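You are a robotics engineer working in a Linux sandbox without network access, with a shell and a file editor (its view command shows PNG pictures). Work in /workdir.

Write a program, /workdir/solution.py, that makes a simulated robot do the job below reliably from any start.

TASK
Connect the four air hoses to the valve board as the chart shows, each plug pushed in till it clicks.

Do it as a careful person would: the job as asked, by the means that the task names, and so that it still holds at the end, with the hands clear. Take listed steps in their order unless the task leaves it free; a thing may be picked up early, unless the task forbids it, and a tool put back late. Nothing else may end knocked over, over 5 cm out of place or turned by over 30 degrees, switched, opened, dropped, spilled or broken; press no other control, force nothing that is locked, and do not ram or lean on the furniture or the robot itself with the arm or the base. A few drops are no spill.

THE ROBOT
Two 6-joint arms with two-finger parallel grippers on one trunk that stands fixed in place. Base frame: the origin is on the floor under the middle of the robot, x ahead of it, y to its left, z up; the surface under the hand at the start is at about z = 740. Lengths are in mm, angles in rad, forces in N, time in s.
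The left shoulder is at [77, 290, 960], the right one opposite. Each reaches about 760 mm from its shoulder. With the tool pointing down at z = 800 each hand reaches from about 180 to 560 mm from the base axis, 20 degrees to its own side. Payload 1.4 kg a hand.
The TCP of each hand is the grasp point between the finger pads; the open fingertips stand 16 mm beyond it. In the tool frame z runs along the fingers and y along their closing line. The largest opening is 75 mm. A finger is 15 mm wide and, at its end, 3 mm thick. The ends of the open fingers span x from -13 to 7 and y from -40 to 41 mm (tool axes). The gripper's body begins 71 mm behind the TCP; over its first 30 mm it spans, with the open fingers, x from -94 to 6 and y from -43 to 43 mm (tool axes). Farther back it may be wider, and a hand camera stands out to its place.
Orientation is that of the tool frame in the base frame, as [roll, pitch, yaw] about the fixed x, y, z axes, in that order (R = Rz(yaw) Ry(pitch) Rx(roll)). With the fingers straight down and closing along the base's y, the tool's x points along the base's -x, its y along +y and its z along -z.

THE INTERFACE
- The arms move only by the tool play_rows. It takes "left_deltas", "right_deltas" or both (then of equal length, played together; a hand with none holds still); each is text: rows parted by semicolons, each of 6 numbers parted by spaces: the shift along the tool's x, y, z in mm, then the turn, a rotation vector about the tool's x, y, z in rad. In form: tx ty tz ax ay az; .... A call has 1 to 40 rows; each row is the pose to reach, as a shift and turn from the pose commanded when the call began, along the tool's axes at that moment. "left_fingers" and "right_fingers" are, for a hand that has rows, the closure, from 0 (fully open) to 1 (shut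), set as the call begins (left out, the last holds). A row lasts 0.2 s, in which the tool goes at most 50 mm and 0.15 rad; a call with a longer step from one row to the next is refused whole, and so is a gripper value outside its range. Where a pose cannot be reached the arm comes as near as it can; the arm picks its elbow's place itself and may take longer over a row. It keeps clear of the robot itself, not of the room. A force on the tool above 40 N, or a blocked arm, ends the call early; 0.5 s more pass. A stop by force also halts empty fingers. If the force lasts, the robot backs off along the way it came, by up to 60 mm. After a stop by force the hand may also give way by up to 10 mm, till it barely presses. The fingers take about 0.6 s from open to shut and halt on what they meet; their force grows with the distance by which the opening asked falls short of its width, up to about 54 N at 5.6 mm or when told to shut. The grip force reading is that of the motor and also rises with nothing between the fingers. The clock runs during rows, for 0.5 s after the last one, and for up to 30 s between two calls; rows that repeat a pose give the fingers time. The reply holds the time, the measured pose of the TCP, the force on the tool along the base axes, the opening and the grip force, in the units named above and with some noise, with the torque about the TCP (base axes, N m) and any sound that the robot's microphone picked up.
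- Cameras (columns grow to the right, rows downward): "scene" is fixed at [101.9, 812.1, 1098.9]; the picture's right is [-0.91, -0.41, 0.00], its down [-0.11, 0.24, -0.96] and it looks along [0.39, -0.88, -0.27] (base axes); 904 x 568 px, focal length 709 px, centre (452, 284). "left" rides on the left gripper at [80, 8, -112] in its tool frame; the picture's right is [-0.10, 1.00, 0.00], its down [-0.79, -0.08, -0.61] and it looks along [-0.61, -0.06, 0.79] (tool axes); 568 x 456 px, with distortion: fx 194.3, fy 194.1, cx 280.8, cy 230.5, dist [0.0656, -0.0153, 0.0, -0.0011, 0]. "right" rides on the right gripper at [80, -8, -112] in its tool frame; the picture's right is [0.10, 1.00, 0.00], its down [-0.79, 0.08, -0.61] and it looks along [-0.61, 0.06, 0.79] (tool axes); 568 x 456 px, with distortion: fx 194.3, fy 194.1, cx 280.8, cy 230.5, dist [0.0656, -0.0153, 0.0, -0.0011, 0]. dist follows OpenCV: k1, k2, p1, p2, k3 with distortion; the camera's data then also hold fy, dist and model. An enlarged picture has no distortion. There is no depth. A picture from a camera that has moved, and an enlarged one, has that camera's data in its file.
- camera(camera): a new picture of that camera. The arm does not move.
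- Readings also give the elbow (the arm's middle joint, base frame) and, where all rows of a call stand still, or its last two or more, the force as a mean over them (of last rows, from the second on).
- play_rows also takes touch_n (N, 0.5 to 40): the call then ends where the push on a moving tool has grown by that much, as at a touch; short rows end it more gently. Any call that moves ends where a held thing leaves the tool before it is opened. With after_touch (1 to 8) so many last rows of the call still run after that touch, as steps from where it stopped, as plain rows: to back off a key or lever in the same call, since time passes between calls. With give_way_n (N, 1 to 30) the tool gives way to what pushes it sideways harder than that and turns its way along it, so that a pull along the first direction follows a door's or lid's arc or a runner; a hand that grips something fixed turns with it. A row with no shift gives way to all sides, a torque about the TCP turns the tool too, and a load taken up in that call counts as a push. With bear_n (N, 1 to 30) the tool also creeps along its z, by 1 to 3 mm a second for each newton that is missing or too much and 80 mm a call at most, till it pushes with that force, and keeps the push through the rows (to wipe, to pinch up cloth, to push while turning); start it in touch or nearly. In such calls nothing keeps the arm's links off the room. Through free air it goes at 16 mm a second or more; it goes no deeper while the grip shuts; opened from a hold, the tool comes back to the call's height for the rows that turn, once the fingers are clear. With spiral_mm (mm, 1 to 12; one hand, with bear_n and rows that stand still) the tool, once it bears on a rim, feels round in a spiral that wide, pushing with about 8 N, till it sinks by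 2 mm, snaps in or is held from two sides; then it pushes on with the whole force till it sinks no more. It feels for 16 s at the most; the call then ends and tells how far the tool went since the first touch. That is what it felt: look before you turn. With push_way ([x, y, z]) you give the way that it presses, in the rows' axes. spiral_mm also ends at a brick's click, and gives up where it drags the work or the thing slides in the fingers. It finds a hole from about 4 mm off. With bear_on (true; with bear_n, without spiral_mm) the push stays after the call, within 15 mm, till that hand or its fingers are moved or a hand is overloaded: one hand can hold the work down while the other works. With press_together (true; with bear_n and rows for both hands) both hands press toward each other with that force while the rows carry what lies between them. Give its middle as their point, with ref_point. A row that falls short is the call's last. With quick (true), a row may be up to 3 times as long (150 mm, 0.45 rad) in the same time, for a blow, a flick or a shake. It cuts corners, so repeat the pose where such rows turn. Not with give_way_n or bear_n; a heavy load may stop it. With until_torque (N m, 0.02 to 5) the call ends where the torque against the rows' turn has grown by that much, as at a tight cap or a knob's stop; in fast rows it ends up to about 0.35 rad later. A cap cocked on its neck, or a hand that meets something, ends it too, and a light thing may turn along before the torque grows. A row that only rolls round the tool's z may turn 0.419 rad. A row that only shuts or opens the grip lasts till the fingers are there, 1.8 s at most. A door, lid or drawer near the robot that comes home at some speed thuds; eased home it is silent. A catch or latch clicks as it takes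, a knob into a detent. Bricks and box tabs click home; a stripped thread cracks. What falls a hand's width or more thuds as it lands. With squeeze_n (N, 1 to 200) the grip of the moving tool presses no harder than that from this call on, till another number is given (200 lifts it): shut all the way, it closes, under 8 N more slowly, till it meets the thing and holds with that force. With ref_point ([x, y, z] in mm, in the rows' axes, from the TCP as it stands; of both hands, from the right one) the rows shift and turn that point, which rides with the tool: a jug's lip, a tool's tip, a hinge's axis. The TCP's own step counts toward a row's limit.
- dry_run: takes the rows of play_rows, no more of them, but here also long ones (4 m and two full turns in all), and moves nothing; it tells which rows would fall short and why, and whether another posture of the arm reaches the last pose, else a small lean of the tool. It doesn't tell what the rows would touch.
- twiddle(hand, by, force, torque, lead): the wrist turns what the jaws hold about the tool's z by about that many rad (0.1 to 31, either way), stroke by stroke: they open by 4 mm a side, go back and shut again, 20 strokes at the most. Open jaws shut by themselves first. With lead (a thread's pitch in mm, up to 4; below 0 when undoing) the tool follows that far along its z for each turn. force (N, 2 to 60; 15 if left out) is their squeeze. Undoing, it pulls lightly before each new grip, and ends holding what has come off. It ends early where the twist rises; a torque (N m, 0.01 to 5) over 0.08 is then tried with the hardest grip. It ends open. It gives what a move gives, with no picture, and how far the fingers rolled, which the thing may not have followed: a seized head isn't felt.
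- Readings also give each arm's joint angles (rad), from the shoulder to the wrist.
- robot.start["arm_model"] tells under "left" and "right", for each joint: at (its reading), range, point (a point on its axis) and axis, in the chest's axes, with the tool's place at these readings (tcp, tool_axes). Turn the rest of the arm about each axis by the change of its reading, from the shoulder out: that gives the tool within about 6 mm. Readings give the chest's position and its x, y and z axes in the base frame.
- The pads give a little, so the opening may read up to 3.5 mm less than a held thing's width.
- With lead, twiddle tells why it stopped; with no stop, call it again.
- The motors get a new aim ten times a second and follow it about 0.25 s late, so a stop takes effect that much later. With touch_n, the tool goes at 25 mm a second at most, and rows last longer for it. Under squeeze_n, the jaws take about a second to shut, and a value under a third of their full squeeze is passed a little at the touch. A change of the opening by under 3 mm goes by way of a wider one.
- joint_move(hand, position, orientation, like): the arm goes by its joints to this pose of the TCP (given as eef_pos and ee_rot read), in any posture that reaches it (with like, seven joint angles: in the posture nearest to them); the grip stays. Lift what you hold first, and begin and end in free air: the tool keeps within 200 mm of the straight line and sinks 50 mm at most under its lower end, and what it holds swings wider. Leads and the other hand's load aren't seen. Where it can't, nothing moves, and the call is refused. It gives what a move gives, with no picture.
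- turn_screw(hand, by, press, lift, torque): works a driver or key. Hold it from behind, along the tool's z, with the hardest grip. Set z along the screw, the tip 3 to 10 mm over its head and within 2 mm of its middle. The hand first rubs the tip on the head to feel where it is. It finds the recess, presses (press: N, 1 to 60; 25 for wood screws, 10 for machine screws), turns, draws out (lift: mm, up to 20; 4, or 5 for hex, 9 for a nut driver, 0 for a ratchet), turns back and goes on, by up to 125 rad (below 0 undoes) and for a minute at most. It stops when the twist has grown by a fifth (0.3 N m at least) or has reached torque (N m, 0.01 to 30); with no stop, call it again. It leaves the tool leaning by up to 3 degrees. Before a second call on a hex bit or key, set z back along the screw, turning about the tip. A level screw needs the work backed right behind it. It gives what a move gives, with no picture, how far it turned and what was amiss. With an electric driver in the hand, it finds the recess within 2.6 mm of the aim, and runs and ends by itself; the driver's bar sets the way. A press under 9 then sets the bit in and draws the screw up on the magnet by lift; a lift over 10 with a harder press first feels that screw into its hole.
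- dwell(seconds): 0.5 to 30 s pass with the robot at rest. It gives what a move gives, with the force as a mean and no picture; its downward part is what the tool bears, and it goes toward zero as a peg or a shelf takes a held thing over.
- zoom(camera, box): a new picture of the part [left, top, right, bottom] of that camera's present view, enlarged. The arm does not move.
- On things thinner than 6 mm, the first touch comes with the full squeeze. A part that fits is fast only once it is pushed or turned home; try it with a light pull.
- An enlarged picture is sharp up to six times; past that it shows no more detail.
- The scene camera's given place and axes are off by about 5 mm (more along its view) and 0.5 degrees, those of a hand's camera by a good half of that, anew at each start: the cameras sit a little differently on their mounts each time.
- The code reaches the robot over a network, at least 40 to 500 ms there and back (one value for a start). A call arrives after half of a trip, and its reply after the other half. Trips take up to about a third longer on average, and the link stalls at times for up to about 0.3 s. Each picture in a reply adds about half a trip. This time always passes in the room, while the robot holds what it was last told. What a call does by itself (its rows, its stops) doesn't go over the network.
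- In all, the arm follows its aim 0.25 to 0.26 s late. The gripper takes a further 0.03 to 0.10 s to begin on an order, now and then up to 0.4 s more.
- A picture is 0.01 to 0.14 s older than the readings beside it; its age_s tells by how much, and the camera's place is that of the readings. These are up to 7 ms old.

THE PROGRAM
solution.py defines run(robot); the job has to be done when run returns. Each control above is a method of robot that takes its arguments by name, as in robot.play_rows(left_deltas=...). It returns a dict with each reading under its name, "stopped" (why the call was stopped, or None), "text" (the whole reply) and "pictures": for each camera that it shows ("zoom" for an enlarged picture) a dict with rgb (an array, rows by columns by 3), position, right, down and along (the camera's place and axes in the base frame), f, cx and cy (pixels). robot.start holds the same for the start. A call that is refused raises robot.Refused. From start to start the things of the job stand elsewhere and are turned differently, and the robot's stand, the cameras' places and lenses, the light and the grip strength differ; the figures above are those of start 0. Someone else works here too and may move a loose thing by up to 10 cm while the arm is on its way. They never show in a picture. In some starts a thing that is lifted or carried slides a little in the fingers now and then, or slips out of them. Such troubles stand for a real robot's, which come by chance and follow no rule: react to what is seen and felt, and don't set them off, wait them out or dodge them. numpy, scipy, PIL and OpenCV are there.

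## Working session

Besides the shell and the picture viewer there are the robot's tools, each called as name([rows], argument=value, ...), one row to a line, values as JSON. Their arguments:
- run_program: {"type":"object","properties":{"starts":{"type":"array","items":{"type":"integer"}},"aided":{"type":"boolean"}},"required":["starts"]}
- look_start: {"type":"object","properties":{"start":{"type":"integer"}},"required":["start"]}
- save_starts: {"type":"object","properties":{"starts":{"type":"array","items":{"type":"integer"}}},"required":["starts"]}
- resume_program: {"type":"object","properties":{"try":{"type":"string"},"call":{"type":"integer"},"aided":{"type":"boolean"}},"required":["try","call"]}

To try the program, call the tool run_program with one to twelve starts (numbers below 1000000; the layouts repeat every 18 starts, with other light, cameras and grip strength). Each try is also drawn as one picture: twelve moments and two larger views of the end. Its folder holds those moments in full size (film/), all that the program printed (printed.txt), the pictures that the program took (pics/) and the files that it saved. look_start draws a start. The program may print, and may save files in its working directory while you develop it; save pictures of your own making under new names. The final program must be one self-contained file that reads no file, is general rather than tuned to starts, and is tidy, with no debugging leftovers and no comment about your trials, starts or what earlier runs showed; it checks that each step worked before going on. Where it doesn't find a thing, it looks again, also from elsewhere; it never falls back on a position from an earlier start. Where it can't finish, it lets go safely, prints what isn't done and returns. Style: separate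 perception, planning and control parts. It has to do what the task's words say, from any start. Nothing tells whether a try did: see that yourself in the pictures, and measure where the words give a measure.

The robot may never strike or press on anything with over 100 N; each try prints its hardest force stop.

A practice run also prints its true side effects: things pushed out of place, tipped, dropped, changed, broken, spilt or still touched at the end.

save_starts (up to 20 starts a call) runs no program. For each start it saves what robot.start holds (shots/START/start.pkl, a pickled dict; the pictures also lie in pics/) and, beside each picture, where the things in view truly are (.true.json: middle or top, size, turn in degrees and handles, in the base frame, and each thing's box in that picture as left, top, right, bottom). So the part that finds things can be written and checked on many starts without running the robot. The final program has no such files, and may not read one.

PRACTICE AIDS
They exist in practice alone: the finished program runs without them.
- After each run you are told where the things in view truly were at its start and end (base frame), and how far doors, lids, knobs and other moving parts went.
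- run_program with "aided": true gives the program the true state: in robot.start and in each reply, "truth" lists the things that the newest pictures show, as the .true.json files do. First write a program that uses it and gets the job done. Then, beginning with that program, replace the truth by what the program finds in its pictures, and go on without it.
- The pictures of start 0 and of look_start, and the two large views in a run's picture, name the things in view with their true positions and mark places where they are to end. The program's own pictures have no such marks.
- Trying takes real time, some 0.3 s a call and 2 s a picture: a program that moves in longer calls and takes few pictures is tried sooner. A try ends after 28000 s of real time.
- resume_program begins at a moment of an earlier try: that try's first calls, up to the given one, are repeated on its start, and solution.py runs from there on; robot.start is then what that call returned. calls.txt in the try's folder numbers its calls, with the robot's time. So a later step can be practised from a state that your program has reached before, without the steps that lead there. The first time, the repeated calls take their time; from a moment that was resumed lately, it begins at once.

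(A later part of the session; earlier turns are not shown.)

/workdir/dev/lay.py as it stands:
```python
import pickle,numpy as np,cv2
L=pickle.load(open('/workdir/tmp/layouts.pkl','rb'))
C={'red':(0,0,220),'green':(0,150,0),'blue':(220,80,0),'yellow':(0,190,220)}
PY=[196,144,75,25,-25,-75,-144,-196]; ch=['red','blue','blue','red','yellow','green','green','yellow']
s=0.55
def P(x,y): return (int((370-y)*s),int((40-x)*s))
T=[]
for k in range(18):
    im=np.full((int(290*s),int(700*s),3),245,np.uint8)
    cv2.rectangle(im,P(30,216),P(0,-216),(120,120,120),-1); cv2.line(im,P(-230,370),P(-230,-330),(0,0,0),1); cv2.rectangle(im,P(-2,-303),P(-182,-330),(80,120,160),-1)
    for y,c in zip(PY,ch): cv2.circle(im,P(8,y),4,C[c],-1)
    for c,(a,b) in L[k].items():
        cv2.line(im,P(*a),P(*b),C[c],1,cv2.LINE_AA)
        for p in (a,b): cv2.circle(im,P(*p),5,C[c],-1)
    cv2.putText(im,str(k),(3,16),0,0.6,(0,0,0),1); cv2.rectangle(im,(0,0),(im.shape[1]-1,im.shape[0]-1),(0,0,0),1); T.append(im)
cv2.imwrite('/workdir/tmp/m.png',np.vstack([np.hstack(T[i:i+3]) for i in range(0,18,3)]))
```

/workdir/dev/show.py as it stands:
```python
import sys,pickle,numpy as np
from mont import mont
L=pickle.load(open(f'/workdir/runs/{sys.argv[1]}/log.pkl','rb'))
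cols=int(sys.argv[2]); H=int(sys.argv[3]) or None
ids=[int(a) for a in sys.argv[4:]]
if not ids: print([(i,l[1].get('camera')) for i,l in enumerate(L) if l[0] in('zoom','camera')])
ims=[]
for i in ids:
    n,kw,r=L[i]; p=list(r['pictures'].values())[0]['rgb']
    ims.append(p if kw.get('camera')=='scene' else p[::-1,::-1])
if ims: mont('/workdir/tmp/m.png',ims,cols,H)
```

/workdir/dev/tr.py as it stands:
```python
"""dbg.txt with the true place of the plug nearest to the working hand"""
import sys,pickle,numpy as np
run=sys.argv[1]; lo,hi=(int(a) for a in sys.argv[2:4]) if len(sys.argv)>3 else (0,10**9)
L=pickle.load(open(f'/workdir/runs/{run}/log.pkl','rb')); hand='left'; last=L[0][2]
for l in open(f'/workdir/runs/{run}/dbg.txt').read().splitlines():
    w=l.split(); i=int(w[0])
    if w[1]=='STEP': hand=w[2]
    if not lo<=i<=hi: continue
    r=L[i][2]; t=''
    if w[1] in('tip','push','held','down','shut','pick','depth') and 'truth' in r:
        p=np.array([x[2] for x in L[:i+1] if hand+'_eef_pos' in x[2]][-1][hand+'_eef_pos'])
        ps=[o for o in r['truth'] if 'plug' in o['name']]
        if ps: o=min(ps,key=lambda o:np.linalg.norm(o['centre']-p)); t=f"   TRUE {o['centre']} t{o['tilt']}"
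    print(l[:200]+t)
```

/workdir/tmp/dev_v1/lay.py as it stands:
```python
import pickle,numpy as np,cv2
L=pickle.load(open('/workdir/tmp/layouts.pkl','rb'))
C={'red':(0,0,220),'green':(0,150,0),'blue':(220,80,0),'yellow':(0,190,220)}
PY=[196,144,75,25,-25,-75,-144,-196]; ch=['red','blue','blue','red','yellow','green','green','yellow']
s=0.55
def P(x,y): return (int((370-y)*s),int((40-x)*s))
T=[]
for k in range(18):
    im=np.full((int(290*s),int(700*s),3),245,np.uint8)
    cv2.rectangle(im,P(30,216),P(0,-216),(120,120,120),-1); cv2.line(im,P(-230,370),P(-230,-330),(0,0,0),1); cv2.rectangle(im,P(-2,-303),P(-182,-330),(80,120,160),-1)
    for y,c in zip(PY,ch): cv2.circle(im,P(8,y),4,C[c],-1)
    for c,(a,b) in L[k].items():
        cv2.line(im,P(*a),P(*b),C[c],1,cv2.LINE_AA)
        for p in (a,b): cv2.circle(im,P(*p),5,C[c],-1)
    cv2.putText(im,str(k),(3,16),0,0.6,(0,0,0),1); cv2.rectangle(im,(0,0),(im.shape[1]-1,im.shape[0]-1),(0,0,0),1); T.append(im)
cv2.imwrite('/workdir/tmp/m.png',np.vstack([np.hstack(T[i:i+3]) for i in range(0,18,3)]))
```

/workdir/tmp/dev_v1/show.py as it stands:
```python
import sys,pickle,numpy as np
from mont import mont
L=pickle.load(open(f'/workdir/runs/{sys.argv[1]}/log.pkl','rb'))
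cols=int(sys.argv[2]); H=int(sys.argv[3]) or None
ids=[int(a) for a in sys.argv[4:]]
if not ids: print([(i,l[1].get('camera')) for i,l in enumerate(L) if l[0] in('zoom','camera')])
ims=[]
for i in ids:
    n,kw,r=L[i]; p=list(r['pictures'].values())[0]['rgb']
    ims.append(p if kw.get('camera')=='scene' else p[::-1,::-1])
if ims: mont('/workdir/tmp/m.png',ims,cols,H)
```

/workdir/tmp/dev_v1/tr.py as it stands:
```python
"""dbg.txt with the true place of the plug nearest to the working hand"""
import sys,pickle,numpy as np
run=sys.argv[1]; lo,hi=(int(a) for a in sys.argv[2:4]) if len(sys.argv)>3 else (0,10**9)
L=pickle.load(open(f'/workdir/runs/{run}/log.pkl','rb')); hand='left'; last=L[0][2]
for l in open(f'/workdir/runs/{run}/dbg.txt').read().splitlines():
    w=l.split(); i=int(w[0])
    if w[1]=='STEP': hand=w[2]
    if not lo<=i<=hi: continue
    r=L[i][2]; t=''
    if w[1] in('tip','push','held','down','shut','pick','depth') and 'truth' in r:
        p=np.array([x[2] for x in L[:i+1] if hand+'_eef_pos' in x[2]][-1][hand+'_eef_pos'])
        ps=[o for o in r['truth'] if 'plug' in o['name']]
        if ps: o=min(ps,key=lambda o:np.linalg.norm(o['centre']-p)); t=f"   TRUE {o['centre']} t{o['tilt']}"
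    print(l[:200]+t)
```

```bash
cd /workdir/dev; ls /workdir/runs; python3 tr.py 021_start0 | grep -v "tip \|mouth\|room\|held" | cut -c1-260 | head -90
```

```text
002_start10
003_start0
004_start10
004_start13
005_start10
006_start0
007_start0
008_start18
009_start18
010_start18
011_start25
011_start3
012_start18
013_start18
014_start18
015_start18
016_start18
017_start18
018_start1
018_start2
018_start4
018_start5
019_start5
020_start5
021_start0
021_start12
021_start14
021_start16
021_start5
021_start8
46 >> Chart: C1 red, C2 blue, 1A blue, 1B red, 2A yellow, 2B green, L1 green, L2 yellow
52 PLUGS r(-172,114,95;2.5) r(-142,-224,-85;1.6) y(-126,-25,-91;1.9) y(-120,313,89;1.4) g(-66,-149,-94;1.7) g(-38,188,85;1.6) b(-85,86,91;2.5) b(-70,-253,-88;1.7) cpu 5 real 58
52 STEP left blue [-85.  86.   7.] port False place (array([-80., 318.,   7.]), np.float64(90.0)) grip [  0.   0. 180.] cost 2.0
57   pick [-82.6  86.5   5.5] [0.  0.8] h 92 q 0.91 grip [  0.   0. 180.] cost 0.0   TRUE [392.0, 97.0, 747.0] t90
59   down [ 0.4 -0.1  1.2] [0.2 0.  0.3] F [-0.2, -2.7, 5.9] gap 26.7 0.5   TRUE [392.0, 97.0, 747.0] t90
60   shut [0.1 0.  1.3] [0.2 0.1 0.4] F [-0.5, -3.2, 6.4] gap 15.7 53.5   TRUE [393.0, 97.0, 748.0] t91
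66 >> A blue plug has been laid within better reach.
73 PLUGS r(-174,114,96;2.6) r(-142,-224,-85;1.7) y(-126,-25,-91;1.3) y(-121,314,89;0.7) g(-65,-134,-106;1.7) g(-38,202,88;1.6) b(-87,-18,-92;3.3) b(-85,319,90;1.5) cpu 7 real 88
73 STEP left red [-174.  114.    7.] port False place (array([-165.,  318.,    7.]), np.float64(90.0)) grip [  0.   0. 180.] cost 2.0
78   pick [-172.2  111.4    4.6] [-1.1  1.7] h 95 q 0.91 grip [  0.   0. 180.] cost 0.0   TRUE [302.0, 124.0, 747.0] t90
80   down [-1.4  0.2  2.4] [ 0.2  0.1 -0. ] F [1.1, -0.7, 8.6] gap 26.1 0.0   TRUE [302.0, 124.0, 747.0] t90
81   shut [-1.5 -0.1  2.4] [ 0.3  0.  -0.1] F [1.8, -0.8, 9.0] gap 15.7 54.3   TRUE [302.0, 124.0, 748.0] t90
87 >> A red plug has been laid within better reach.
94 PLUGS r(-157,-21,-88;1.7) r(-169,318,91;0.8) y(-126,-26,-91;3.0) y(-121,313,89;0.8) g(-64,-134,-106;1.7) g(-38,202,89;1.6) b(-87,-19,-93;3.4) b(-84,320,89;1.1) cpu 8 real 117
94 STEP left green [ -64. -134.    7.] port 2B place None grip [36.  0.  8.] cost 2.7
99   pick [ -61.5 -136.2    5.7] [ 0.4 -0.7] h -108 q 0.78 grip [36.  0.  8.] cost 0.2   TRUE [409.0, -145.0, 747.0] t90
103   down [-2.7 -0.1  0.3] [0.1 0.3 0.1] F [-2.9, 4.6, 6.2] gap 29.0 0.1   TRUE [408.0, -145.0, 747.0] t90
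104   shut [-2.9 -0.6  0.3] [0.  0.4 0. ] F [-3.6, 5.4, 6.6] gap 15.4 53.7   TRUE [411.0, -146.0, 748.0] t90
178 >> Setback: the green plug doesn't click into 2B.
189 PLUGS r(-157,-21,-89;1.7) r(-169,318,91;0.7) y(-126,-26,-88;2.0) y(-121,313,89;1.0) g(-87,-83,-24;3.7) g(-51,203,52;1.7) b(-87,-19,-93;3.4) b(-84,320,88;0.9) cpu 11 real 365
189 STEP right green [-87. -83.   7.] port L1 place None grip [36.  0.  0.] cost 0.0
194   pick [-81.8 -85.8   5.9] [ 0.5 -1.3] h -25 q 0.72 grip [36.  0.  0.] cost 0.0   TRUE [400.0, -88.0, 747.0] t90
196   down [0.1 0.6 1.1] [-0.   0.   0.1] F [-0.1, 1.1, 6.0] gap 26.4 0.1   TRUE [400.0, -88.0, 747.0] t90
197   shut [0.2 0.4 1.1] [-0.3 -0.2  0.1] F [-1.5, -0.4, 6.9] gap 15.7 53.9   TRUE [400.0, -87.0, 748.0] t91
211   TEXT heard: snap
214 >> The green hose has clicked into L1.
221 PLUGS r(-165,-21,-91;1.8) r(-169,318,92;0.7) y(-125,-26,-86;1.4) y(-121,313,89;0.6) g(-77,128,64;1.6) b(-87,-19,-91;3.4) b(-85,318,90;0.8) cpu 13 real 453
221 STEP right green [-77. 128.   7.] port 2B place None grip [36. -8. 16.] cost 5.3
226   pick [-76.7 127.5   5.9] [ 1.2 -0.6] h 64 q 0.91 grip [36. -8. 16.] cost 3.3   TRUE [404.0, 137.0, 747.0] t90
228   down [-1.3 -1.5  0.9] [ 0.   0.4 -0.1] F [-1.2, -1.7, 4.4] gap 32.8 0.0   TRUE [404.0, 137.0, 747.0] t90
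229   shut [1.  1.  0.7] [ 0.7 -0.1 -0. ] F [-0.4, 0.9, 2.8] gap 15.1 54.1   TRUE [402.0, 140.0, 748.0] t89
243   TEXT heard: snap
246 >> The green hose has clicked into 2B.
253 PLUGS r(-164,-21,-91;1.8) r(-168,318,92;0.7) y(-120,313,89;1.4) y(-124,-26,-87;1.4) b(-58,104,109;2.5) b(-141,-186,-134;1.4) cpu 14 real 556
253 STEP left blue [-58. 104.   7.] port False place (array([-75., 318.,   7.]), np.float64(90.0)) grip [ 28. -10. 180.] cost -5.6
258   pick [-56.9 102.3   4.9] [0.7 0.6] h 110 q 0.91 grip [ 15.   0. 180.] cost 0.0   TRUE [415.0, 115.0, 747.0] t90
262   down [-1.4  0.3  1.5] [-0.1  0.1 -0. ] F [-0.3, -0.1, 6.9] gap 25.8 0.1   TRUE [415.0, 115.0, 747.0] t90
263   shut [-1.8 -0.2  1.5] [-0.1  0.1  0.1] F [0.3, 0.0, 9.1] gap 15.4 54.2   TRUE [414.0, 114.0, 747.0] t90
269 >> A blue plug has been laid within better reach.
276 PLUGS r(-165,-21,-91;1.8) r(-169,318,92;0.7) y(-121,313,89;1.4) y(-125,-25,-88;0.8) b(-103,-15,-102;3.3) b(-77,317,89;1.5) cpu 15 real 605
276 STEP left blue [-77. 317.   7.] port C2 place None grip [36.  0.  0.] cost 4.0
281   pick [-75.8 321.5   6.3] [-0.6 -0.4] h 90 q 0.91 grip [36.  0.  0.] cost 0.0   TRUE [400.0, 330.0, 747.0] t90
283   down [-1.4 -0.8  0.4] [0.2 0.3 0. ] F [-0.3, 0.5, 6.8] gap 26.1 0.1   TRUE [399.0, 330.0, 747.0] t90
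284   shut [ 0.5 -1.2  0.2] [ 0.6 -0.3 -0.2] F [-0.2, -1.1, 5.9] gap 15.4 54.4   TRUE [400.0, 330.0, 748.0] t90
309   TEXT heard: snap
312 >> The blue hose has clicked into C2.
319 PLUGS r(-165,-21,-91;1.8) r(-169,318,92;0.7) y(-125,-25,-88;2.0) y(-120,313,89;0.6) b(-105,-100,-91;2.0) cpu 17 real 733
319 STEP left blue [-105. -100.    7.] port 1A place None grip [36.  0.  0.] cost 0.0
324   pick [-105.7 -103.5    5.8] [ 1.3 -1.2] h -90 q 0.74 grip [36.  0. 16.] cost 0.9   TRUE [371.0, -111.0, 747.0] t90
327   down [ 3.7 -3.2  1.5] [-0.5 -1.3  0.3] F [-1.4, -0.7, 3.3] gap 31.9 0.0   TRUE [371.0, -111.0, 747.0] t90
328   shut [ 4.3 -4.   1.6] [-0.7 -1.4  0. ] F [-0.7, 0.0, 3.6] gap 15.7 54.2   TRUE [377.0, -111.0, 747.0] t90
343   TEXT heard: snap
346 >> The blue hose has clicked into 1A.
353 PLUGS r(-163,-22,-91;1.8) r(-167,317,92;1.6) y(-119,313,89;0.8) y(-136,-21,-84;0.3) cpu 18 real 835
353 STEP left yellow [-136.  -21.    7.] port 2A place None grip [36.  8.  0.] cost 2.8
358   pick [-134.8  -26.     5.9] [ 1.  -1.2] h -86 q 0.91 grip [36.  8.  0.] cost 1.5   TRUE [340.0, -35.0, 747.0] t90
362   down [ 2.2 -2.5  1.5] [-0.4 -0.5 -0.2] F [-4.4, 5.0, 5.0] gap 26.1 0.0   TRUE [340.0, -35.0, 747.0] t90
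363   shut [ 2.3 -2.7  0.8] [-0.5 -0.3 -0.3] F [-3.4, 3.0, 3.8] gap 15.4 53.7   TRUE [343.0, -35.0, 747.0] t90
397 >> Setback: the yellow plug has slid too far into the fingers.
408 PLUGS r(-167,-21,-92;1.8) r(-169,318,92;0.6) y(-44,-52,-27;1.1) y(-140,235,75;0.7) cpu 21 real 1108
408 STEP left yellow [-140.  235.    7.] port False place (array([-60., 318.,   7.]), np.float64(90.0)) grip [  0.   0. 180.] cost -6.0
413   pick [-138.7  234.1    5.7] [-0.3  0.8] h 76 q 0.89 grip [  0. -10. 180.] cost 0.4   TRUE [338.0, 245.0, 747.0] t90
416   down [ 0.3 -2.4  0.8] [-0.3 -0.2 -0.1] F [-0.1, 1.1, 8.0] gap 26.1 0.0   TRUE [338.0, 245.0, 747.0] t90
417   shut [ 1.2 -2.3  0.6] [-0.3 -0.4 -0.1] F [-0.4, 0.3, 7.3] gap 15.1 53.8   TRUE [340.0, 245.0, 747.0] t90
423 >> A yellow plug has been laid within better reach.
430 PLUGS r(-168,-21,-92;1.7) r(-169,318,92;0.7) y(-45,-30,-38;1.3) y(-63,275,69;0.7) cpu 23 real 1157
430 STEP left yellow [-63. 275.   7.] port False place (array([-80., 280.,   7.]), np.float64(69.0)) grip [  0.   0. 180.] cost 8.2
435   pick [-61.5 275.9   5.7] [-0.1  0.6] h 69 q 0.89 grip [  0.   0. 180.] cost 0.0   TRUE [417.0, 285.0, 747.0] t90
437   down [-2.   1.8  0.9] [ 0.1  0.3 -0. ] F [-0.7, -2.1, 8.4] gap 25.8 0.0   TRUE [417.0, 285.0, 747.0] t90
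438   shut [-0.7  1.5  0.8] [ 0.1 -0.  -0. ] F [-0.3, -2.6, 9.5] gap 15.7 54.5   TRUE [417.0, 285.0, 747.0] t90
444 >> A yellow plug has been laid within better reach.
451 PLUGS r(-167,-21,-92;1.8) r(-168,318,92;0.7) y(-45,-29,-35;0.8) y(-82,279,69;0.7) cpu 25 real 1196
451 STEP left yellow [-82. 279.   7.] port False place (array([-80., 280.,   7.]), np.float64(69.0)) grip [  0.   0. 180.] cost 8.0
456   pick [-80.7 279.6   5.7] [-0.3  0.7] h 70 q 0.91 grip [  0.   0. 180.] cost 0.0   TRUE [398.0, 289.0, 747.0] t90
460   down [-0.3  0.6  0.8] [-0.   0.2  0.1] F [-1.6, -1.9, 8.8] gap 26.4 0.0   TRUE [399.0, 287.0, 747.0] t90
461   shut [0.6 0.3 0.8] [0.  0.  0.1] F [-0.8, -2.6, 9.8] gap 15.7 53.6   TRUE [399.0, 288.0, 747.0] t90
467 >> A yellow plug has been laid within better reach.
474 PLUGS r(-167,-21,-92;1.7) r(-169,318,92;0.7) y(-84,278,69;0.7) y(-46,-30,-34;0.4) cpu 27 real 1225
474 STEP left yellow [-84. 278.   7.] port False place (array([-80., 280.,   7.]), np.float64(69.0)) grip [  0.   0. 180.] cost 8.0
479   pick [-82.8 278.    5.7] [-0.1  0.6] h 70 q 0.91 grip [  0.   0. 180.] cost 0.0   TRUE [396.0, 287.0, 747.0] t90
481   down [-1.2  0.   1. ] [ 0.5  0.3 -0. ] F [-0.9, -0.5, 7.8] gap 25.8 0.0   TRUE [395.0, 287.0, 747.0] t90
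482   shut [ 0.7 -0.7  1.2] [ 0.6 -0.2 -0.2] F [0.8, -1.1, 8.2] gap 15.7 53.8   TRUE [397.0, 287.0, 748.0] t90
488 >> A yellow plug has been laid within better reach.
495 PLUGS r(-167,-21,-92;1.7) r(-169,318,92;0.7) y(-84,276,70;0.7) y(-47,-30,-32;0.3) cpu 29 real 1251
495 STEP left yellow [-84. 276.   7.] port False place (array([-80., 280.,   7.]), np.float64(70.0)) grip [  0.   0. 180.] cost 8.0
500   pick [-82.3 276.1   5.6] [-0.2  0.8] h 70 q 0.91 grip [  0.   0. 180.] cost 0.0   TRUE [396.0, 286.0, 747.0] t90
502   down [-2.2 -0.2  1. ] [0.3 0.3 0. ] F [-0.8, 1.0, 8.5] gap 26.1 0.0   TRUE [396.0, 286.0, 747.0] t90
503   shut [-0.8 -0.6  1.2] [ 0.4 -0.2  0.1] F [-2.5, 0.2, 7.7] gap 15.7 54.3   TRUE [396.0, 286.0, 748.0] t91
509 >> A yellow plug has been laid within better reach.
516 PLUGS r(-167,-21,-92;1.8) r(-168,318,92;1.4) y(-46,-30,-33;1.1) y(-82,278,70;0.7) cpu 31 real 1278
```

```bash
cd /workdir/dev; python3 lay.py; ls /workdir/runs/021_start0 /workdir/runs/021_start0/film; cat /workdir/runs/021_start0/printed.txt | head -30
```

```text
/workdir/runs/021_start0:
calls.txt
dbg.txt
film
film.png
log.pkl
notes.pkl
pics
printed.txt
solution.py

/workdir/runs/021_start0/film:
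00_0s.png
01_54s.png
02_125s.png
03_210s.png
04_327s.png
05_511s.png
06_782s.png
07_968s.png
08_1194s.png
09_1467s.png
10_1904s.png
11_2120s.png
Chart: C1 red, C2 blue, 1A blue, 1B red, 2A yellow, 2B green, L1 green, L2 yellow
A blue plug has been laid within better reach.
A red plug has been laid within better reach.
Setback: the green plug doesn't click into 2B.
The green hose has clicked into L1.
The green hose has clicked into 2B.
A blue plug has been laid within better reach.
The blue hose has clicked into C2.
The blue hose has clicked into 1A.
Setback: the yellow plug has slid too far into the fingers.
A yellow plug has been laid within better reach.
A yellow plug has been laid within better reach.
A yellow plug has been laid within better reach.
A yellow plug has been laid within better reach.
A yellow plug has been laid within better reach.
A yellow plug has been laid within better reach.
A yellow plug has been laid within better reach.
A yellow plug has been laid within better reach.
Setback: the yellow plug isn't where it was.
A yellow plug has been laid within better reach.
A yellow plug has been laid within better reach.
A yellow plug has been laid within better reach.
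A yellow plug has been laid within better reach.
A yellow plug has been laid within better reach.
A yellow plug has been laid within better reach.
A yellow plug has been laid within better reach.
A yellow plug has been laid within better reach.
A yellow plug has been laid within better reach.
A yellow plug has been laid within better reach.
A yellow plug has been laid within better reach.
```

View /workdir/tmp/m.png

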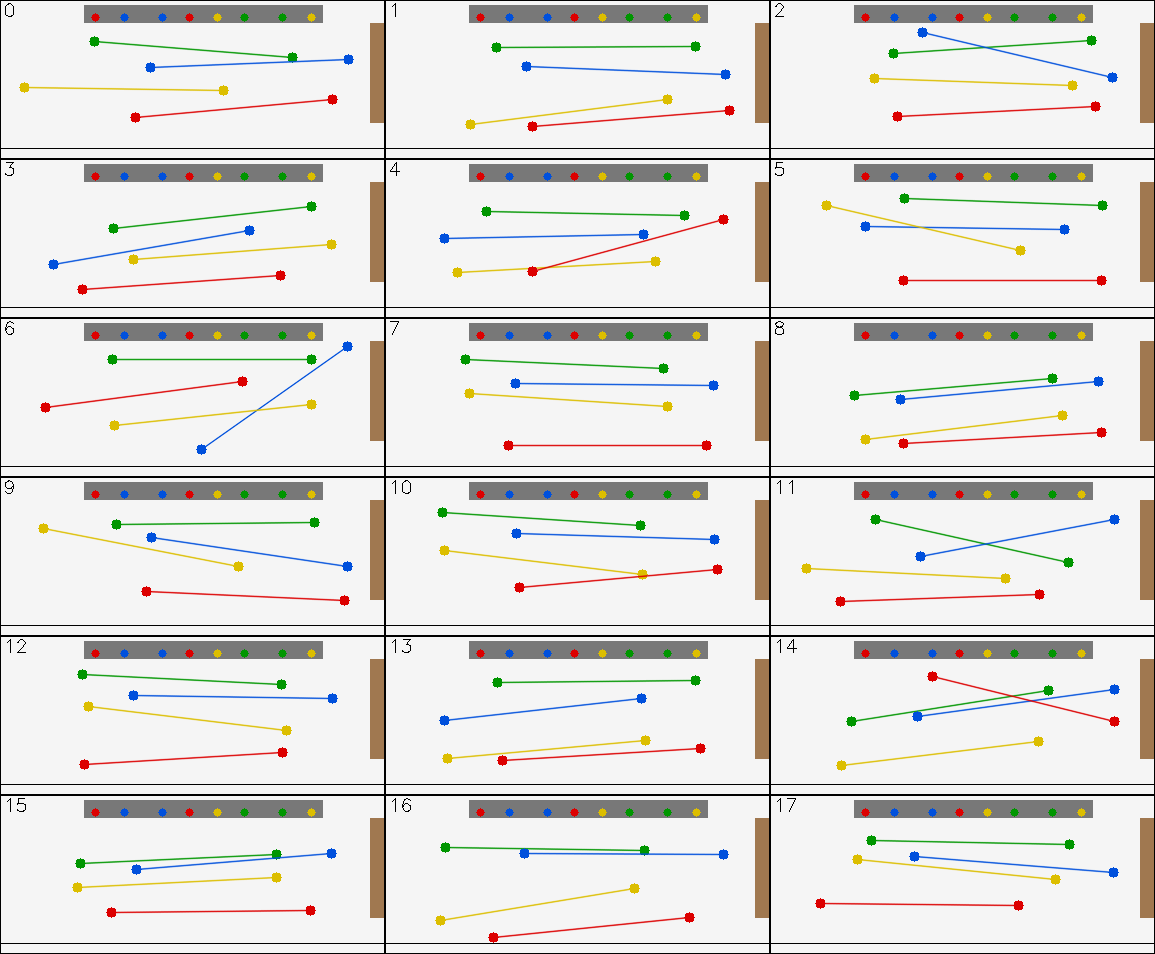

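View /workdir/runs/021_start0/film/07_968s.png

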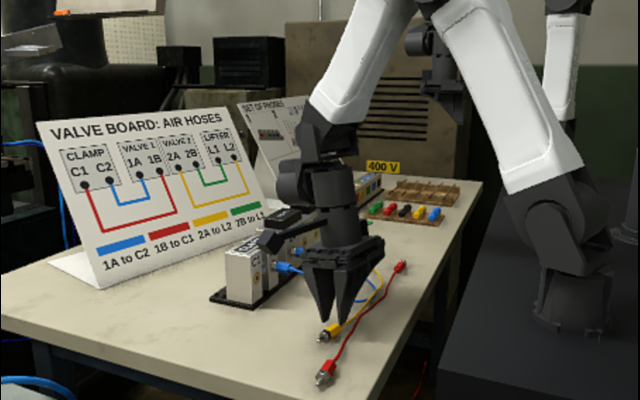

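```bash
cd /workdir/dev; python3 tr.py 021_start0 100 189 | cut -c1-170; echo; python3 tr.py 021_start0 360 400 | cut -c1-170
```

```text
103   down [-2.7 -0.1  0.3] [0.1 0.3 0.1] F [-2.9, 4.6, 6.2] gap 29.0 0.1   TRUE [408.0, -145.0, 747.0] t90
104   shut [-2.9 -0.6  0.3] [0.  0.4 0. ] F [-3.6, 5.4, 6.6] gap 15.4 53.7   TRUE [411.0, -146.0, 748.0] t90
112   held [ 1.6  0.7 16.4] change [ 3.2  0.7 -4.1] [ 2.8 20.7  1.1] q 0.67   TRUE [445.0, -77.0, 790.0] t90
112   mouth [0.  0.2 1.3]
115   held [-2.2  0.5 22. ] change [ 6.7 -0.4  0.1] [4.5 1.3 1.8] q 0.83   TRUE [436.0, -76.0, 797.0] t111
115   mouth None
117     tip steady [-5.5 -0.6  6.6] F [1.0, -1.3, -1.8]   TRUE [438.0, -77.0, 800.0] t112
118     tip touch [12.7  3.4 13.3] F [-6.5, 4.5, 2.3]   TRUE [455.0, -75.0, 806.0] t113
119     tip touch [0.7 2.3 7.7] F [-10.4, 5.6, 3.7]   TRUE [455.0, -77.0, 802.0] t112
119   room 8.990211145286182 [13.3  0.2  1.3]
120     tip rub [-0.8 -1.7  0.1] F [-4.7, -0.5, 3.3]   TRUE [454.0, -80.0, 795.0] t112
121     tip shove 13.0 [-0.1 -1.3  0.8] F [-7.7, 5.2, -0.5]   TRUE [454.0, -80.0, 795.0] t112
122     tip rub [ 0.5 -2.   2.7] F [-2.2, -1.2, -5.2]   TRUE [454.0, -80.0, 794.0] t112
123     tip shove 13.0 [ 0.1 -1.7  0.9] F [-7.7, 3.8, 0.7]   TRUE [454.0, -80.0, 795.0] t111
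124     tip rub [-0.5 -0.5 -1. ] F [-6.7, 0.7, 3.3]   TRUE [455.0, -79.0, 793.0] t113
125     tip shove 13.0 [ 0.1 -0.3 -0.2] F [-7.4, 3.5, 0.4]   TRUE [454.0, -79.0, 793.0] t112
129   held [-2.3  0.4 22.3] change [ 0.3 -0.1 -0.1] [ 0.4  0.4 -0.3] q 0.78   TRUE [444.0, -76.0, 794.0] t112
129   mouth None
131     tip steady [-7.6  1.2  5.3] F [0.5, -1.3, -0.8]   TRUE [448.0, -76.0, 799.0] t112
132     tip touch [0.8 4.7 8.8] F [-10.6, 6.2, 2.1]   TRUE [455.0, -74.0, 802.0] t113
132   room 8.575060609402662 [14.1  0.2  1.3]
133     tip rub [-1.1 -0.4 -0.2] F [-7.9, 4.0, 2.8]   TRUE [454.0, -78.0, 794.0] t112
134     tip shove 13.0 [-0.2 -0.1  0.2] F [-8.9, 4.1, 0.4]   TRUE [454.0, -78.0, 794.0] t112
135     tip rub [-0.2 -0.9  6.7] F [-2.7, 0.0, -3.5]   TRUE [454.0, -79.0, 799.0] t112
136     tip shove 13.0 [-0.3 -0.6  5.2] F [-7.4, 3.7, -0.3]   TRUE [454.0, -79.0, 799.0] t112
137     tip rub [-0.9 -1.2  2.1] F [-6.6, 1.3, 3.2]   TRUE [455.0, -80.0, 796.0] t113
138     tip shove 13.0 [-0.  -1.   2.6] F [-8.1, 2.7, 0.8]   TRUE [455.0, -79.0, 796.0] t113
142   held [-2.9  0.4 23.3] change [ 1.1 -0.1 -0. ] [ 0.1 -0.1  1.2] q 0.74   TRUE [444.0, -75.0, 798.0] t113
142   mouth None
144     tip steady [-5.4 -0.5  5.2] F [0.7, 0.0, 0.2]   TRUE [450.0, -77.0, 799.0] t113
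145     tip touch [1.1 2.3 7.1] F [-10.8, 6.0, 3.6]   TRUE [455.0, -76.0, 801.0] t113
145   room 8.399617968513557 [15.2  0.2  1.3]
146     tip rub [-1.  -2.9 -0.8] F [-6.9, 1.9, 3.4]   TRUE [455.0, -81.0, 794.0] t113
147     tip shove 13.0 [-0.4 -2.8 -0.5] F [-8.2, 5.0, 1.7]   TRUE [455.0, -81.0, 794.0] t112
148     tip rub [ 0.1 -1.4  2. ] F [-3.5, -1.8, -4.7]   TRUE [454.0, -79.0, 794.0] t112
149     tip shove 13.0 [-0.2 -1.5  0.3] F [-7.2, 2.6, 1.0]   TRUE [455.0, -79.0, 794.0] t112
150     tip rub [-0.7 -1.4 -0.7] F [-5.2, 0.9, 3.5]   TRUE [455.0, -80.0, 794.0] t113
151     tip shove 13.0 [ 0.  -1.2 -0.2] F [-8.1, 3.9, 1.1]   TRUE [455.0, -80.0, 794.0] t113
155   held [-2.5  0.4 22.9] change [-0.5  0.1 -0.1] [ 1.  -0.1 -0.7] q 0.80   TRUE [443.0, -77.0, 797.0] t113
155   mouth None
157     tip steady [-5.7 -0.1  4.1] F [0.9, -0.2, -0.8]   TRUE [451.0, -77.0, 798.0] t113
158     tip touch [-0.8  4.2  5.3] F [-10.0, 6.3, 1.7]   TRUE [455.0, -75.0, 799.0] t112
158   room 8.818497634832681 [14.4  0.2  1.3]
159     tip rub [-0.7 -4.7  1.8] F [-4.9, 1.1, 2.8]   TRUE [455.0, -82.0, 797.0] t113
160     tip shove 13.0 [ 0.2 -3.7  2.4] F [-9.4, 3.9, 0.9]   TRUE [455.0, -82.0, 797.0] t112
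161     tip rub [ 0.4 -2.2  4.6] F [-2.6, -1.9, -4.7]   TRUE [454.0, -81.0, 797.0] t112
162     tip shove 13.0 [ 0.  -2.2  3. ] F [-8.1, 4.8, 1.0]   TRUE [455.0, -80.0, 797.0] t112
163     tip rub [-0.5 -2.   1.6] F [-5.4, 1.4, 3.8]   TRUE [455.0, -80.0, 796.0] t114
164     tip shove 13.0 [ 0.3 -2.   1.9] F [-7.8, 3.4, -0.2]   TRUE [455.0, -80.0, 796.0] t113
168   held [-2.4  0.4 22.8] change [-0.1  0.  -0. ] [-1.  -0.2  0.2] q 0.80   TRUE [443.0, -76.0, 796.0] t113
168   mouth None
171     tip steady [-6.7  0.2  3.3] F [0.1, 0.2, -0.9]   TRUE [450.0, -75.0, 797.0] t113
172     tip touch [0.2 2.5 6.8] F [-10.6, 6.8, 4.0]   TRUE [455.0, -76.0, 801.0] t113
172   room 8.485582111239271 [14.5  0.2  1.3]
173     tip rub [-1.1 -1.7  0.4] F [-5.8, 0.4, 4.6]   TRUE [455.0, -80.0, 795.0] t113
174     tip shove 13.0 [-0.5 -1.4  0.8] F [-9.0, 5.8, 1.8]   TRUE [455.0, -80.0, 795.0] t112
175     tip rub [ 0.1 -1.1  2.7] F [-3.2, -1.4, -4.7]   TRUE [454.0, -79.0, 795.0] t112
176     tip shove 13.0 [-0.5 -1.   1.1] F [-7.6, 3.5, 0.6]   TRUE [454.0, -79.0, 796.0] t112
177     tip rub [-1.  -1.1  0.2] F [-4.4, -0.3, 3.1]   TRUE [455.0, -79.0, 795.0] t114
178     tip shove 13.0 [-0.2 -0.3  0.9] F [-8.2, 3.4, 0.0]   TRUE [455.0, -79.0, 795.0] t113
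178 >> Setback: the green plug doesn't click into 2B.
189 PLUGS r(-157,-21,-89;1.7) r(-169,318,91;0.7) y(-126,-26,-88;2.0) y(-121,313,89;1.0) g(-87,-83,-24;3.7) g(-51,203,52;1.7) b(-87,-19,-93;3.4) b(-84,320,88;0.9) cpu 11 r
189 STEP right green [-87. -83.   7.] port L1 place None grip [36.  0.  0.] cost 0.0

362   down [ 2.2 -2.5  1.5] [-0.4 -0.5 -0.2] F [-4.4, 5.0, 5.0] gap 26.1 0.0   TRUE [340.0, -35.0, 747.0] t90
363   shut [ 2.3 -2.7  0.8] [-0.5 -0.3 -0.3] F [-3.4, 3.0, 3.8] gap 15.4 53.7   TRUE [343.0, -35.0, 747.0] t90
369   held [-4.4 -1.4 28.5] change [17.1 -0.3 -8.4] [-3.9 -5.7 -5.8] q 0.65   TRUE [437.0, -25.0, 787.0] t89
369   mouth [0.  1.6 1.1]
373   held [-4.2 -1.5 28.5] change [-0.2 -0.1 -0.1] [ 3.6 -0.   0.2] q 0.63   TRUE [424.0, -21.0, 796.0] t82
373   mouth [0.  0.9 1.7]
376     tip steady [-6.5  0.4  4.2] F [-0.8, -1.1, 0.1]   TRUE [429.0, -24.0, 800.0] t82
377     tip touch [18.5  2.7 15.5] F [-6.0, 4.6, 1.4]   TRUE [453.0, -23.0, 811.0] t85
378     tip touch [1.  1.3 7.4] F [-9.2, 4.5, 0.3]   TRUE [454.0, -25.0, 804.0] t83
378   room 3.068022241889374 [19.5  0.9  1.7]
379     tip rub [-0.6 -0.2  1.2] F [-5.5, 0.1, 3.8]   TRUE [454.0, -26.0, 799.0] t82
380     tip shove 13.0 [-0.4  0.2  1.6] F [-9.4, 4.7, 0.6]   TRUE [454.0, -26.0, 799.0] t82
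381     tip rub [ 0.5 -0.2  2.8] F [-2.9, -0.8, -4.1]   TRUE [454.0, -26.0, 797.0] t82
382     tip shove 13.0 [-0.2 -0.   2.2] F [-7.7, 4.6, -1.6]   TRUE [454.0, -26.0, 799.0] t82
383     tip rub [-0.1  0.9 -3.6] F [-4.5, -1.2, 2.9]   TRUE [454.0, -25.0, 793.0] t82
384     tip shove 13.0 [-0.1  1.3 -3.3] F [-9.6, 4.3, -1.6]   TRUE [454.0, -25.0, 793.0] t82
388   held [ 4.  -0.5 14.3] change [-14.1  -1.4   8.2] [-0.5 13.6  1.5] q 0.67   TRUE [444.0, -22.0, 797.0] t82
388   mouth None
392   held [ 4.4  0.5 11.6] change [-2.2  0.6  1.7] [-1.2 -6.7  5.1] q 0.67   TRUE [453.0, -23.0, 791.0] t95
392   mouth None
396     tip steady [-12.5   2.3  -0. ] F [-5.4, 1.6, -1.2]   TRUE [457.0, -25.0, 787.0] t88
397     tip touch [-5.7  4.4 -0.2] F [-16.6, 7.9, 1.6]   TRUE [462.0, -25.0, 787.0] t88
397   room -4.602344778123728 [13.9  0.9  1.7]
397 >> Setback: the yellow plug has slid too far into the fingers.
```

```bash
cd /workdir/dev; for r in 12 14; do python3 tr.py 021_start$r | grep -v "tip \|mouth\|room\|held\|down\|shut\|pick" | cut -c1-230 | tail -32; echo; done
```

```text
213 PLUGS r(-180,-22,-89;1.8) r(-191,317,92;0.9) y(-123,-26,-92;2.2) y(-114,307,89;0.4) b(-69,-24,-93;3.4) b(-60,314,92;1.4) cpu 15 real 371
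213 STEP left blue [-69. -24.   7.] port 1A place None grip [36. 16.  0.] cost 1.1
236   TEXT heard: snap
239 >> The blue hose has clicked into 1A.
246 PLUGS r(-180,-22,-89;1.8) r(-191,317,92;0.9) y(-123,-26,-91;2.2) y(-113,307,91;0.4) b(-60,329,63;1.2) cpu 16 real 462
246 STEP left blue [-60. 329.   7.] port C2 place None grip [36.  0.  0.] cost 0.0
268   TEXT heard: snap
271 >> The blue hose has clicked into C2.
278 PLUGS r(-180,-22,-89;1.8) r(-191,317,92;0.8) y(-123,-26,-91;2.2) y(-114,307,91;0.4) cpu 17 real 550
278 STEP left yellow [-123.  -26.    7.] port 2A place None grip [ 36.   8. -24.] cost 4.8
319   TEXT heard: snap
322 >> The yellow hose has clicked into 2A.
329 PLUGS r(-181,-21,-89;1.8) r(-192,317,92;0.9) y(-131,240,83;1.4) cpu 19 real 721
329 STEP right yellow [-131.  240.    7.] port L2 place None grip [42.  0. -8.] cost 0.5
331   TEXT right hand out of reach, approached as far as the arm can: row 14 (row 14: the arm is stretched; short by 5.0 mm and 0.017 rad)
331 >> Setback: the way to the plug is barred.
342 PLUGS r(-181,-21,-89;1.7) r(-192,317,92;0.9) y(-132,240,83;1.4) cpu 20 real 739
342 STEP right yellow [-132.  240.    7.] port L2 place None grip [42. -8.  0.] cost 1.5
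347 >> Setback: the yellow plug isn't where it was.
357 PLUGS r(-180,-22,-89;1.7) r(-191,317,92;0.8) y(-130,239,83;1.3) cpu 20 real 761
357 STEP right yellow [-130.  239.    7.] port L2 place None grip [ 42. -16. -16.] cost 4.3
379   TEXT heard: snap
382 >> The yellow hose has clicked into L2.
389 PLUGS r(-180,-22,-89;1.8) r(-191,317,92;0.8) cpu 22 real 852
389 STEP left red [-180.  -22.    7.] port 1B place None grip [36. -8.  0.] cost 0.3
409   TEXT heard: snap
412 >> The red hose has clicked into 1B.
419 PLUGS r(-190,274,101;0.8) cpu 23 real 929
419 STEP left red [-190.  274.    7.] port C1 place None grip [36.  0. -8.] cost 0.2
440   TEXT heard: snap
443 >> The red hose has clicked into C1.
446 >> All four hoses are connected.

335   TEXT heard: snap
338 >> The red hose has clicked into 1B.
357 PLUGS r(-121,297,79;1.7) y(-164,-22,-82;5.0) y(-170,318,90;0.9) cpu 23 real 745
357 STEP left red [-121.  297.    7.] port C1 place None grip [36.  0.  0.] cost 0.0
379   TEXT heard: snap
382 >> The red hose has clicked into C1.
389 PLUGS y(-164,-22,-83;1.5) y(-171,317,91;0.7) cpu 24 real 824
389 STEP left yellow [-171.  317.    7.] port 2A place None grip [36.  0.  0.] cost 5.0
412   TEXT heard: snap
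415 >> The yellow hose has clicked into 2A.
422 PLUGS y(-163,-107,-29;0.9) cpu 25 real 906
422 STEP right yellow [-163. -107.    7.] port L2 place None grip [30.  0.  0.] cost 0.5
428   TEXT right hand out of reach, approached as far as the arm can: row 1 (row 1: the arm would meet the robot's body; short by 17.0 mm and 0.035 rad)
428 >> Setback: the way to the plug is barred.
439 PLUGS y(-164,-107,-31;1.1) cpu 26 real 925
439 STEP right yellow [-164. -107.    7.] port L2 place None grip [30.  0.  8.] cost 1.7
445   TEXT right hand out of reach, approached as far as the arm can: row 1 (row 1: the arm would meet the robot's body; short by 4.0 mm and 0.017 rad)
445 >> Setback: the way to the plug is barred.
456 PLUGS y(-164,-108,-30;1.8) cpu 27 real 945
456 STEP right yellow [-164. -108.    7.] port L2 place None grip [30. -8.  0.] cost 2.8
460   TEXT right hand out of reach, approached as far as the arm can: row 3 (row 3: the arm would meet the robot's body; short by 11.0 mm and 0.052 rad)
460 >> Setback: the way to the plug is barred.
460 REFUSED joint_move it found no way there; nothing moved
471 PLUGS y(-164,-108,-30;1.8) cpu 27 real 962
471 STEP right yellow [-164. -108.    7.] port L2 place None grip [30.  0. -8.] cost 3.7
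477   TEXT right hand out of reach, approached as far as the arm can: row 1 (row 1: the arm would meet the robot's body; short by 14.0 mm and 0.035 rad)
477 >> Setback: the way to the plug is barred.
488 PLUGS y(-164,-108,-30;1.8) cpu 28 real 983
488 STEP right yellow [-164. -108.    7.] port L2 place None grip [30.  8.  0.] cost 4.8
512   TEXT heard: snap
515 >> The yellow hose has clicked into L2.
518 >> All four hoses are connected.
```

```bash
cd /workdir/dev; python3 show.py 021_start0 3 400 112 115 129 369 373 388; cat dbg.py mont.py v5.py
```

```text
def mkview(p):
    R=Rotation.from_matrix(np.array([p['right'],p['down'],p['along']]).T).as_matrix()
    return View(p['rgb'],Pose(np.array(p['position'])-[0,0,740],R),p['f'],np.array([p['cx'],p['cy']]))
def draw_plug(im,view,pose,k=1,col=(255,0,255)):
    def line(a,b):
        u=view.pixels(pose(np.array([a,b])))
        if np.abs(u).max()<5000: cv2.line(im,tuple((((u[0]+.5)*k-.5)*16).astype(int)),tuple((((u[1]+.5)*k-.5)*16).astype(int)),col,1,cv2.LINE_AA,4)
    for i in range(6):
        for x in (-11,11): line(HEXAGON[i]+[x,0,0],HEXAGON[(i+1)%6]+[x,0,0])
        line(HEXAGON[i]-[11,0,0],HEXAGON[i]+[11,0,0])
        line(HEXAGON[i]*.3+[32,0,0],HEXAGON[(i+1)%6]*.3+[32,0,0])
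    line([11,0,0],[32,0,0])
import sys, numpy as np
from PIL import Image
def mont(out, items, cols=2, h=None):
    ims=[]
    for it in items:
        if isinstance(it,str):
            rot=it.endswith('@'); im=Image.open(it.rstrip('@')).convert('RGB')
            if rot: im=im.rotate(180)
        else: im=Image.fromarray(np.ascontiguousarray(it))
        if h: im=im.resize((int(im.width*h/im.height),h),Image.LANCZOS)
        ims.append(im)
    rows=[ims[i:i+cols] for i in range(0,len(ims),cols)]
    W=max(sum(i.width for i in r) for r in rows); H=sum(max(i.height for i in r) for r in rows)
    o=Image.new('RGB',(W,H)); y=0
    for r in rows:
        x=0
        for i in r: o.paste(i,(x,y)); x+=i.width
        y+=max(i.height for i in r)
    o.save(out)
if __name__=='__main__':
    mont('/workdir/tmp/m.png',sys.argv[3:],int(sys.argv[1]),int(sys.argv[2]) or None)
import sys
src=open('/workdir/dev/v4.py').read().split("if __name__")[0]; exec(src)
def ev(s,P):
    W=Pose(*s['tool'])@P; return np.r_[W([10.2,0,0])-s['true'],180-np.degrees(np.arccos(W.R[2,0]))-s['tilt']]
# guesses: chained from the first look of each grip
first=[i for i,s in enumerate(S) if i==0 or not np.allclose(s['guess'][0],S[i-1]['old'][0])]
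SI=[sight(s) for s in S]
def fit2(view, colours, colour, guess, spread, start=None, reaches=(3.0, 2.0, 1.2, 0.8), cre=1.5, bias=0.0, w=3, nz=1):
    def posed(step): return guess @ Pose(step[:3], turn([0, *step[4:6]]) @ turn([step[3], 0, 0]))
    step = np.zeros(7) if start is None else np.r_[start,0]
    noise = nz*(0.3 + 0.1 * view.f / np.linalg.norm(guess.p - view.camera.p)); share=0
    for reach in reaches:
        points, seen, normals, outline, count = match_body(view, colours, colour, posed(step), reach, reach < cre)
        if outline.sum() < 10: return guess, 0.0,0
        step, _, errors = fit(lambda s: (((view.pixels(posed(s)(points)) - seen) * normals).sum(1)+s[6]*outline) / noise, step,
                              np.zeros(7), w * prior([*spread,bias+1e-3]), np.r_[POSE_STEPS,1e-2], max(1.5, 2.5 * reach), 5)
        share = (np.abs(errors[outline]) < 2).sum() / count
    return posed(step), share, step[6]
def test(name,spread=HELD_SPREAD,**kw):
    E=[];Q=[];B=[]
    for i,s in enumerate(S):
        g=Pose(*s['guess']) if i in first else P
        P,q,b=fit2(SI[i].view,SI[i].colours,s['colour'],g,spread,**kw)
        if q<0.72:
            starts = [(x, 0, z, roll, pitch, 0) for x, z in ((0, 0), (0, -3), (0, 3), (-5, 0), (5, 0)) for roll in (0, 0.35, -0.35) for pitch in (0, -0.2)]
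            P,q,b=max((fit2(SI[i].view,SI[i].colours,s['colour'],g,spread,np.array(t,float),**kw) for t in starts),key=lambda r:r[1])
        E.append(ev(s,P));Q.append(q);B.append(b)
    E=np.array(E); k=[i for i,s in enumerate(S) if (s['run'][4:],s['c']) not in(('start1',271),('start1',280))]
    print(name,'mean',E[k].mean(0)[[0,2,3]],'sd',E[k].std(0)[[0,2,3]],'max',np.abs(E[k]-E[k].mean(0)).max(0)[[0,2,3]],'q %.2f'%np.mean(Q),'b %.2f %.2f'%(np.mean(B),np.std(B)),flush=True)
    return E
if __name__=='__main__':
    test('old'); test('cre2.5',cre=2.5); test('cre4',cre=4); test('cre4 bias',cre=4,bias=2.); test('bias',bias=2.)
    test('tight cre4',spread=(3,2.5,3,.5,.12,.06),cre=4); test('tight cre4 bias',spread=(3,2.5,3,.5,.12,.06),cre=4,bias=2.)
```

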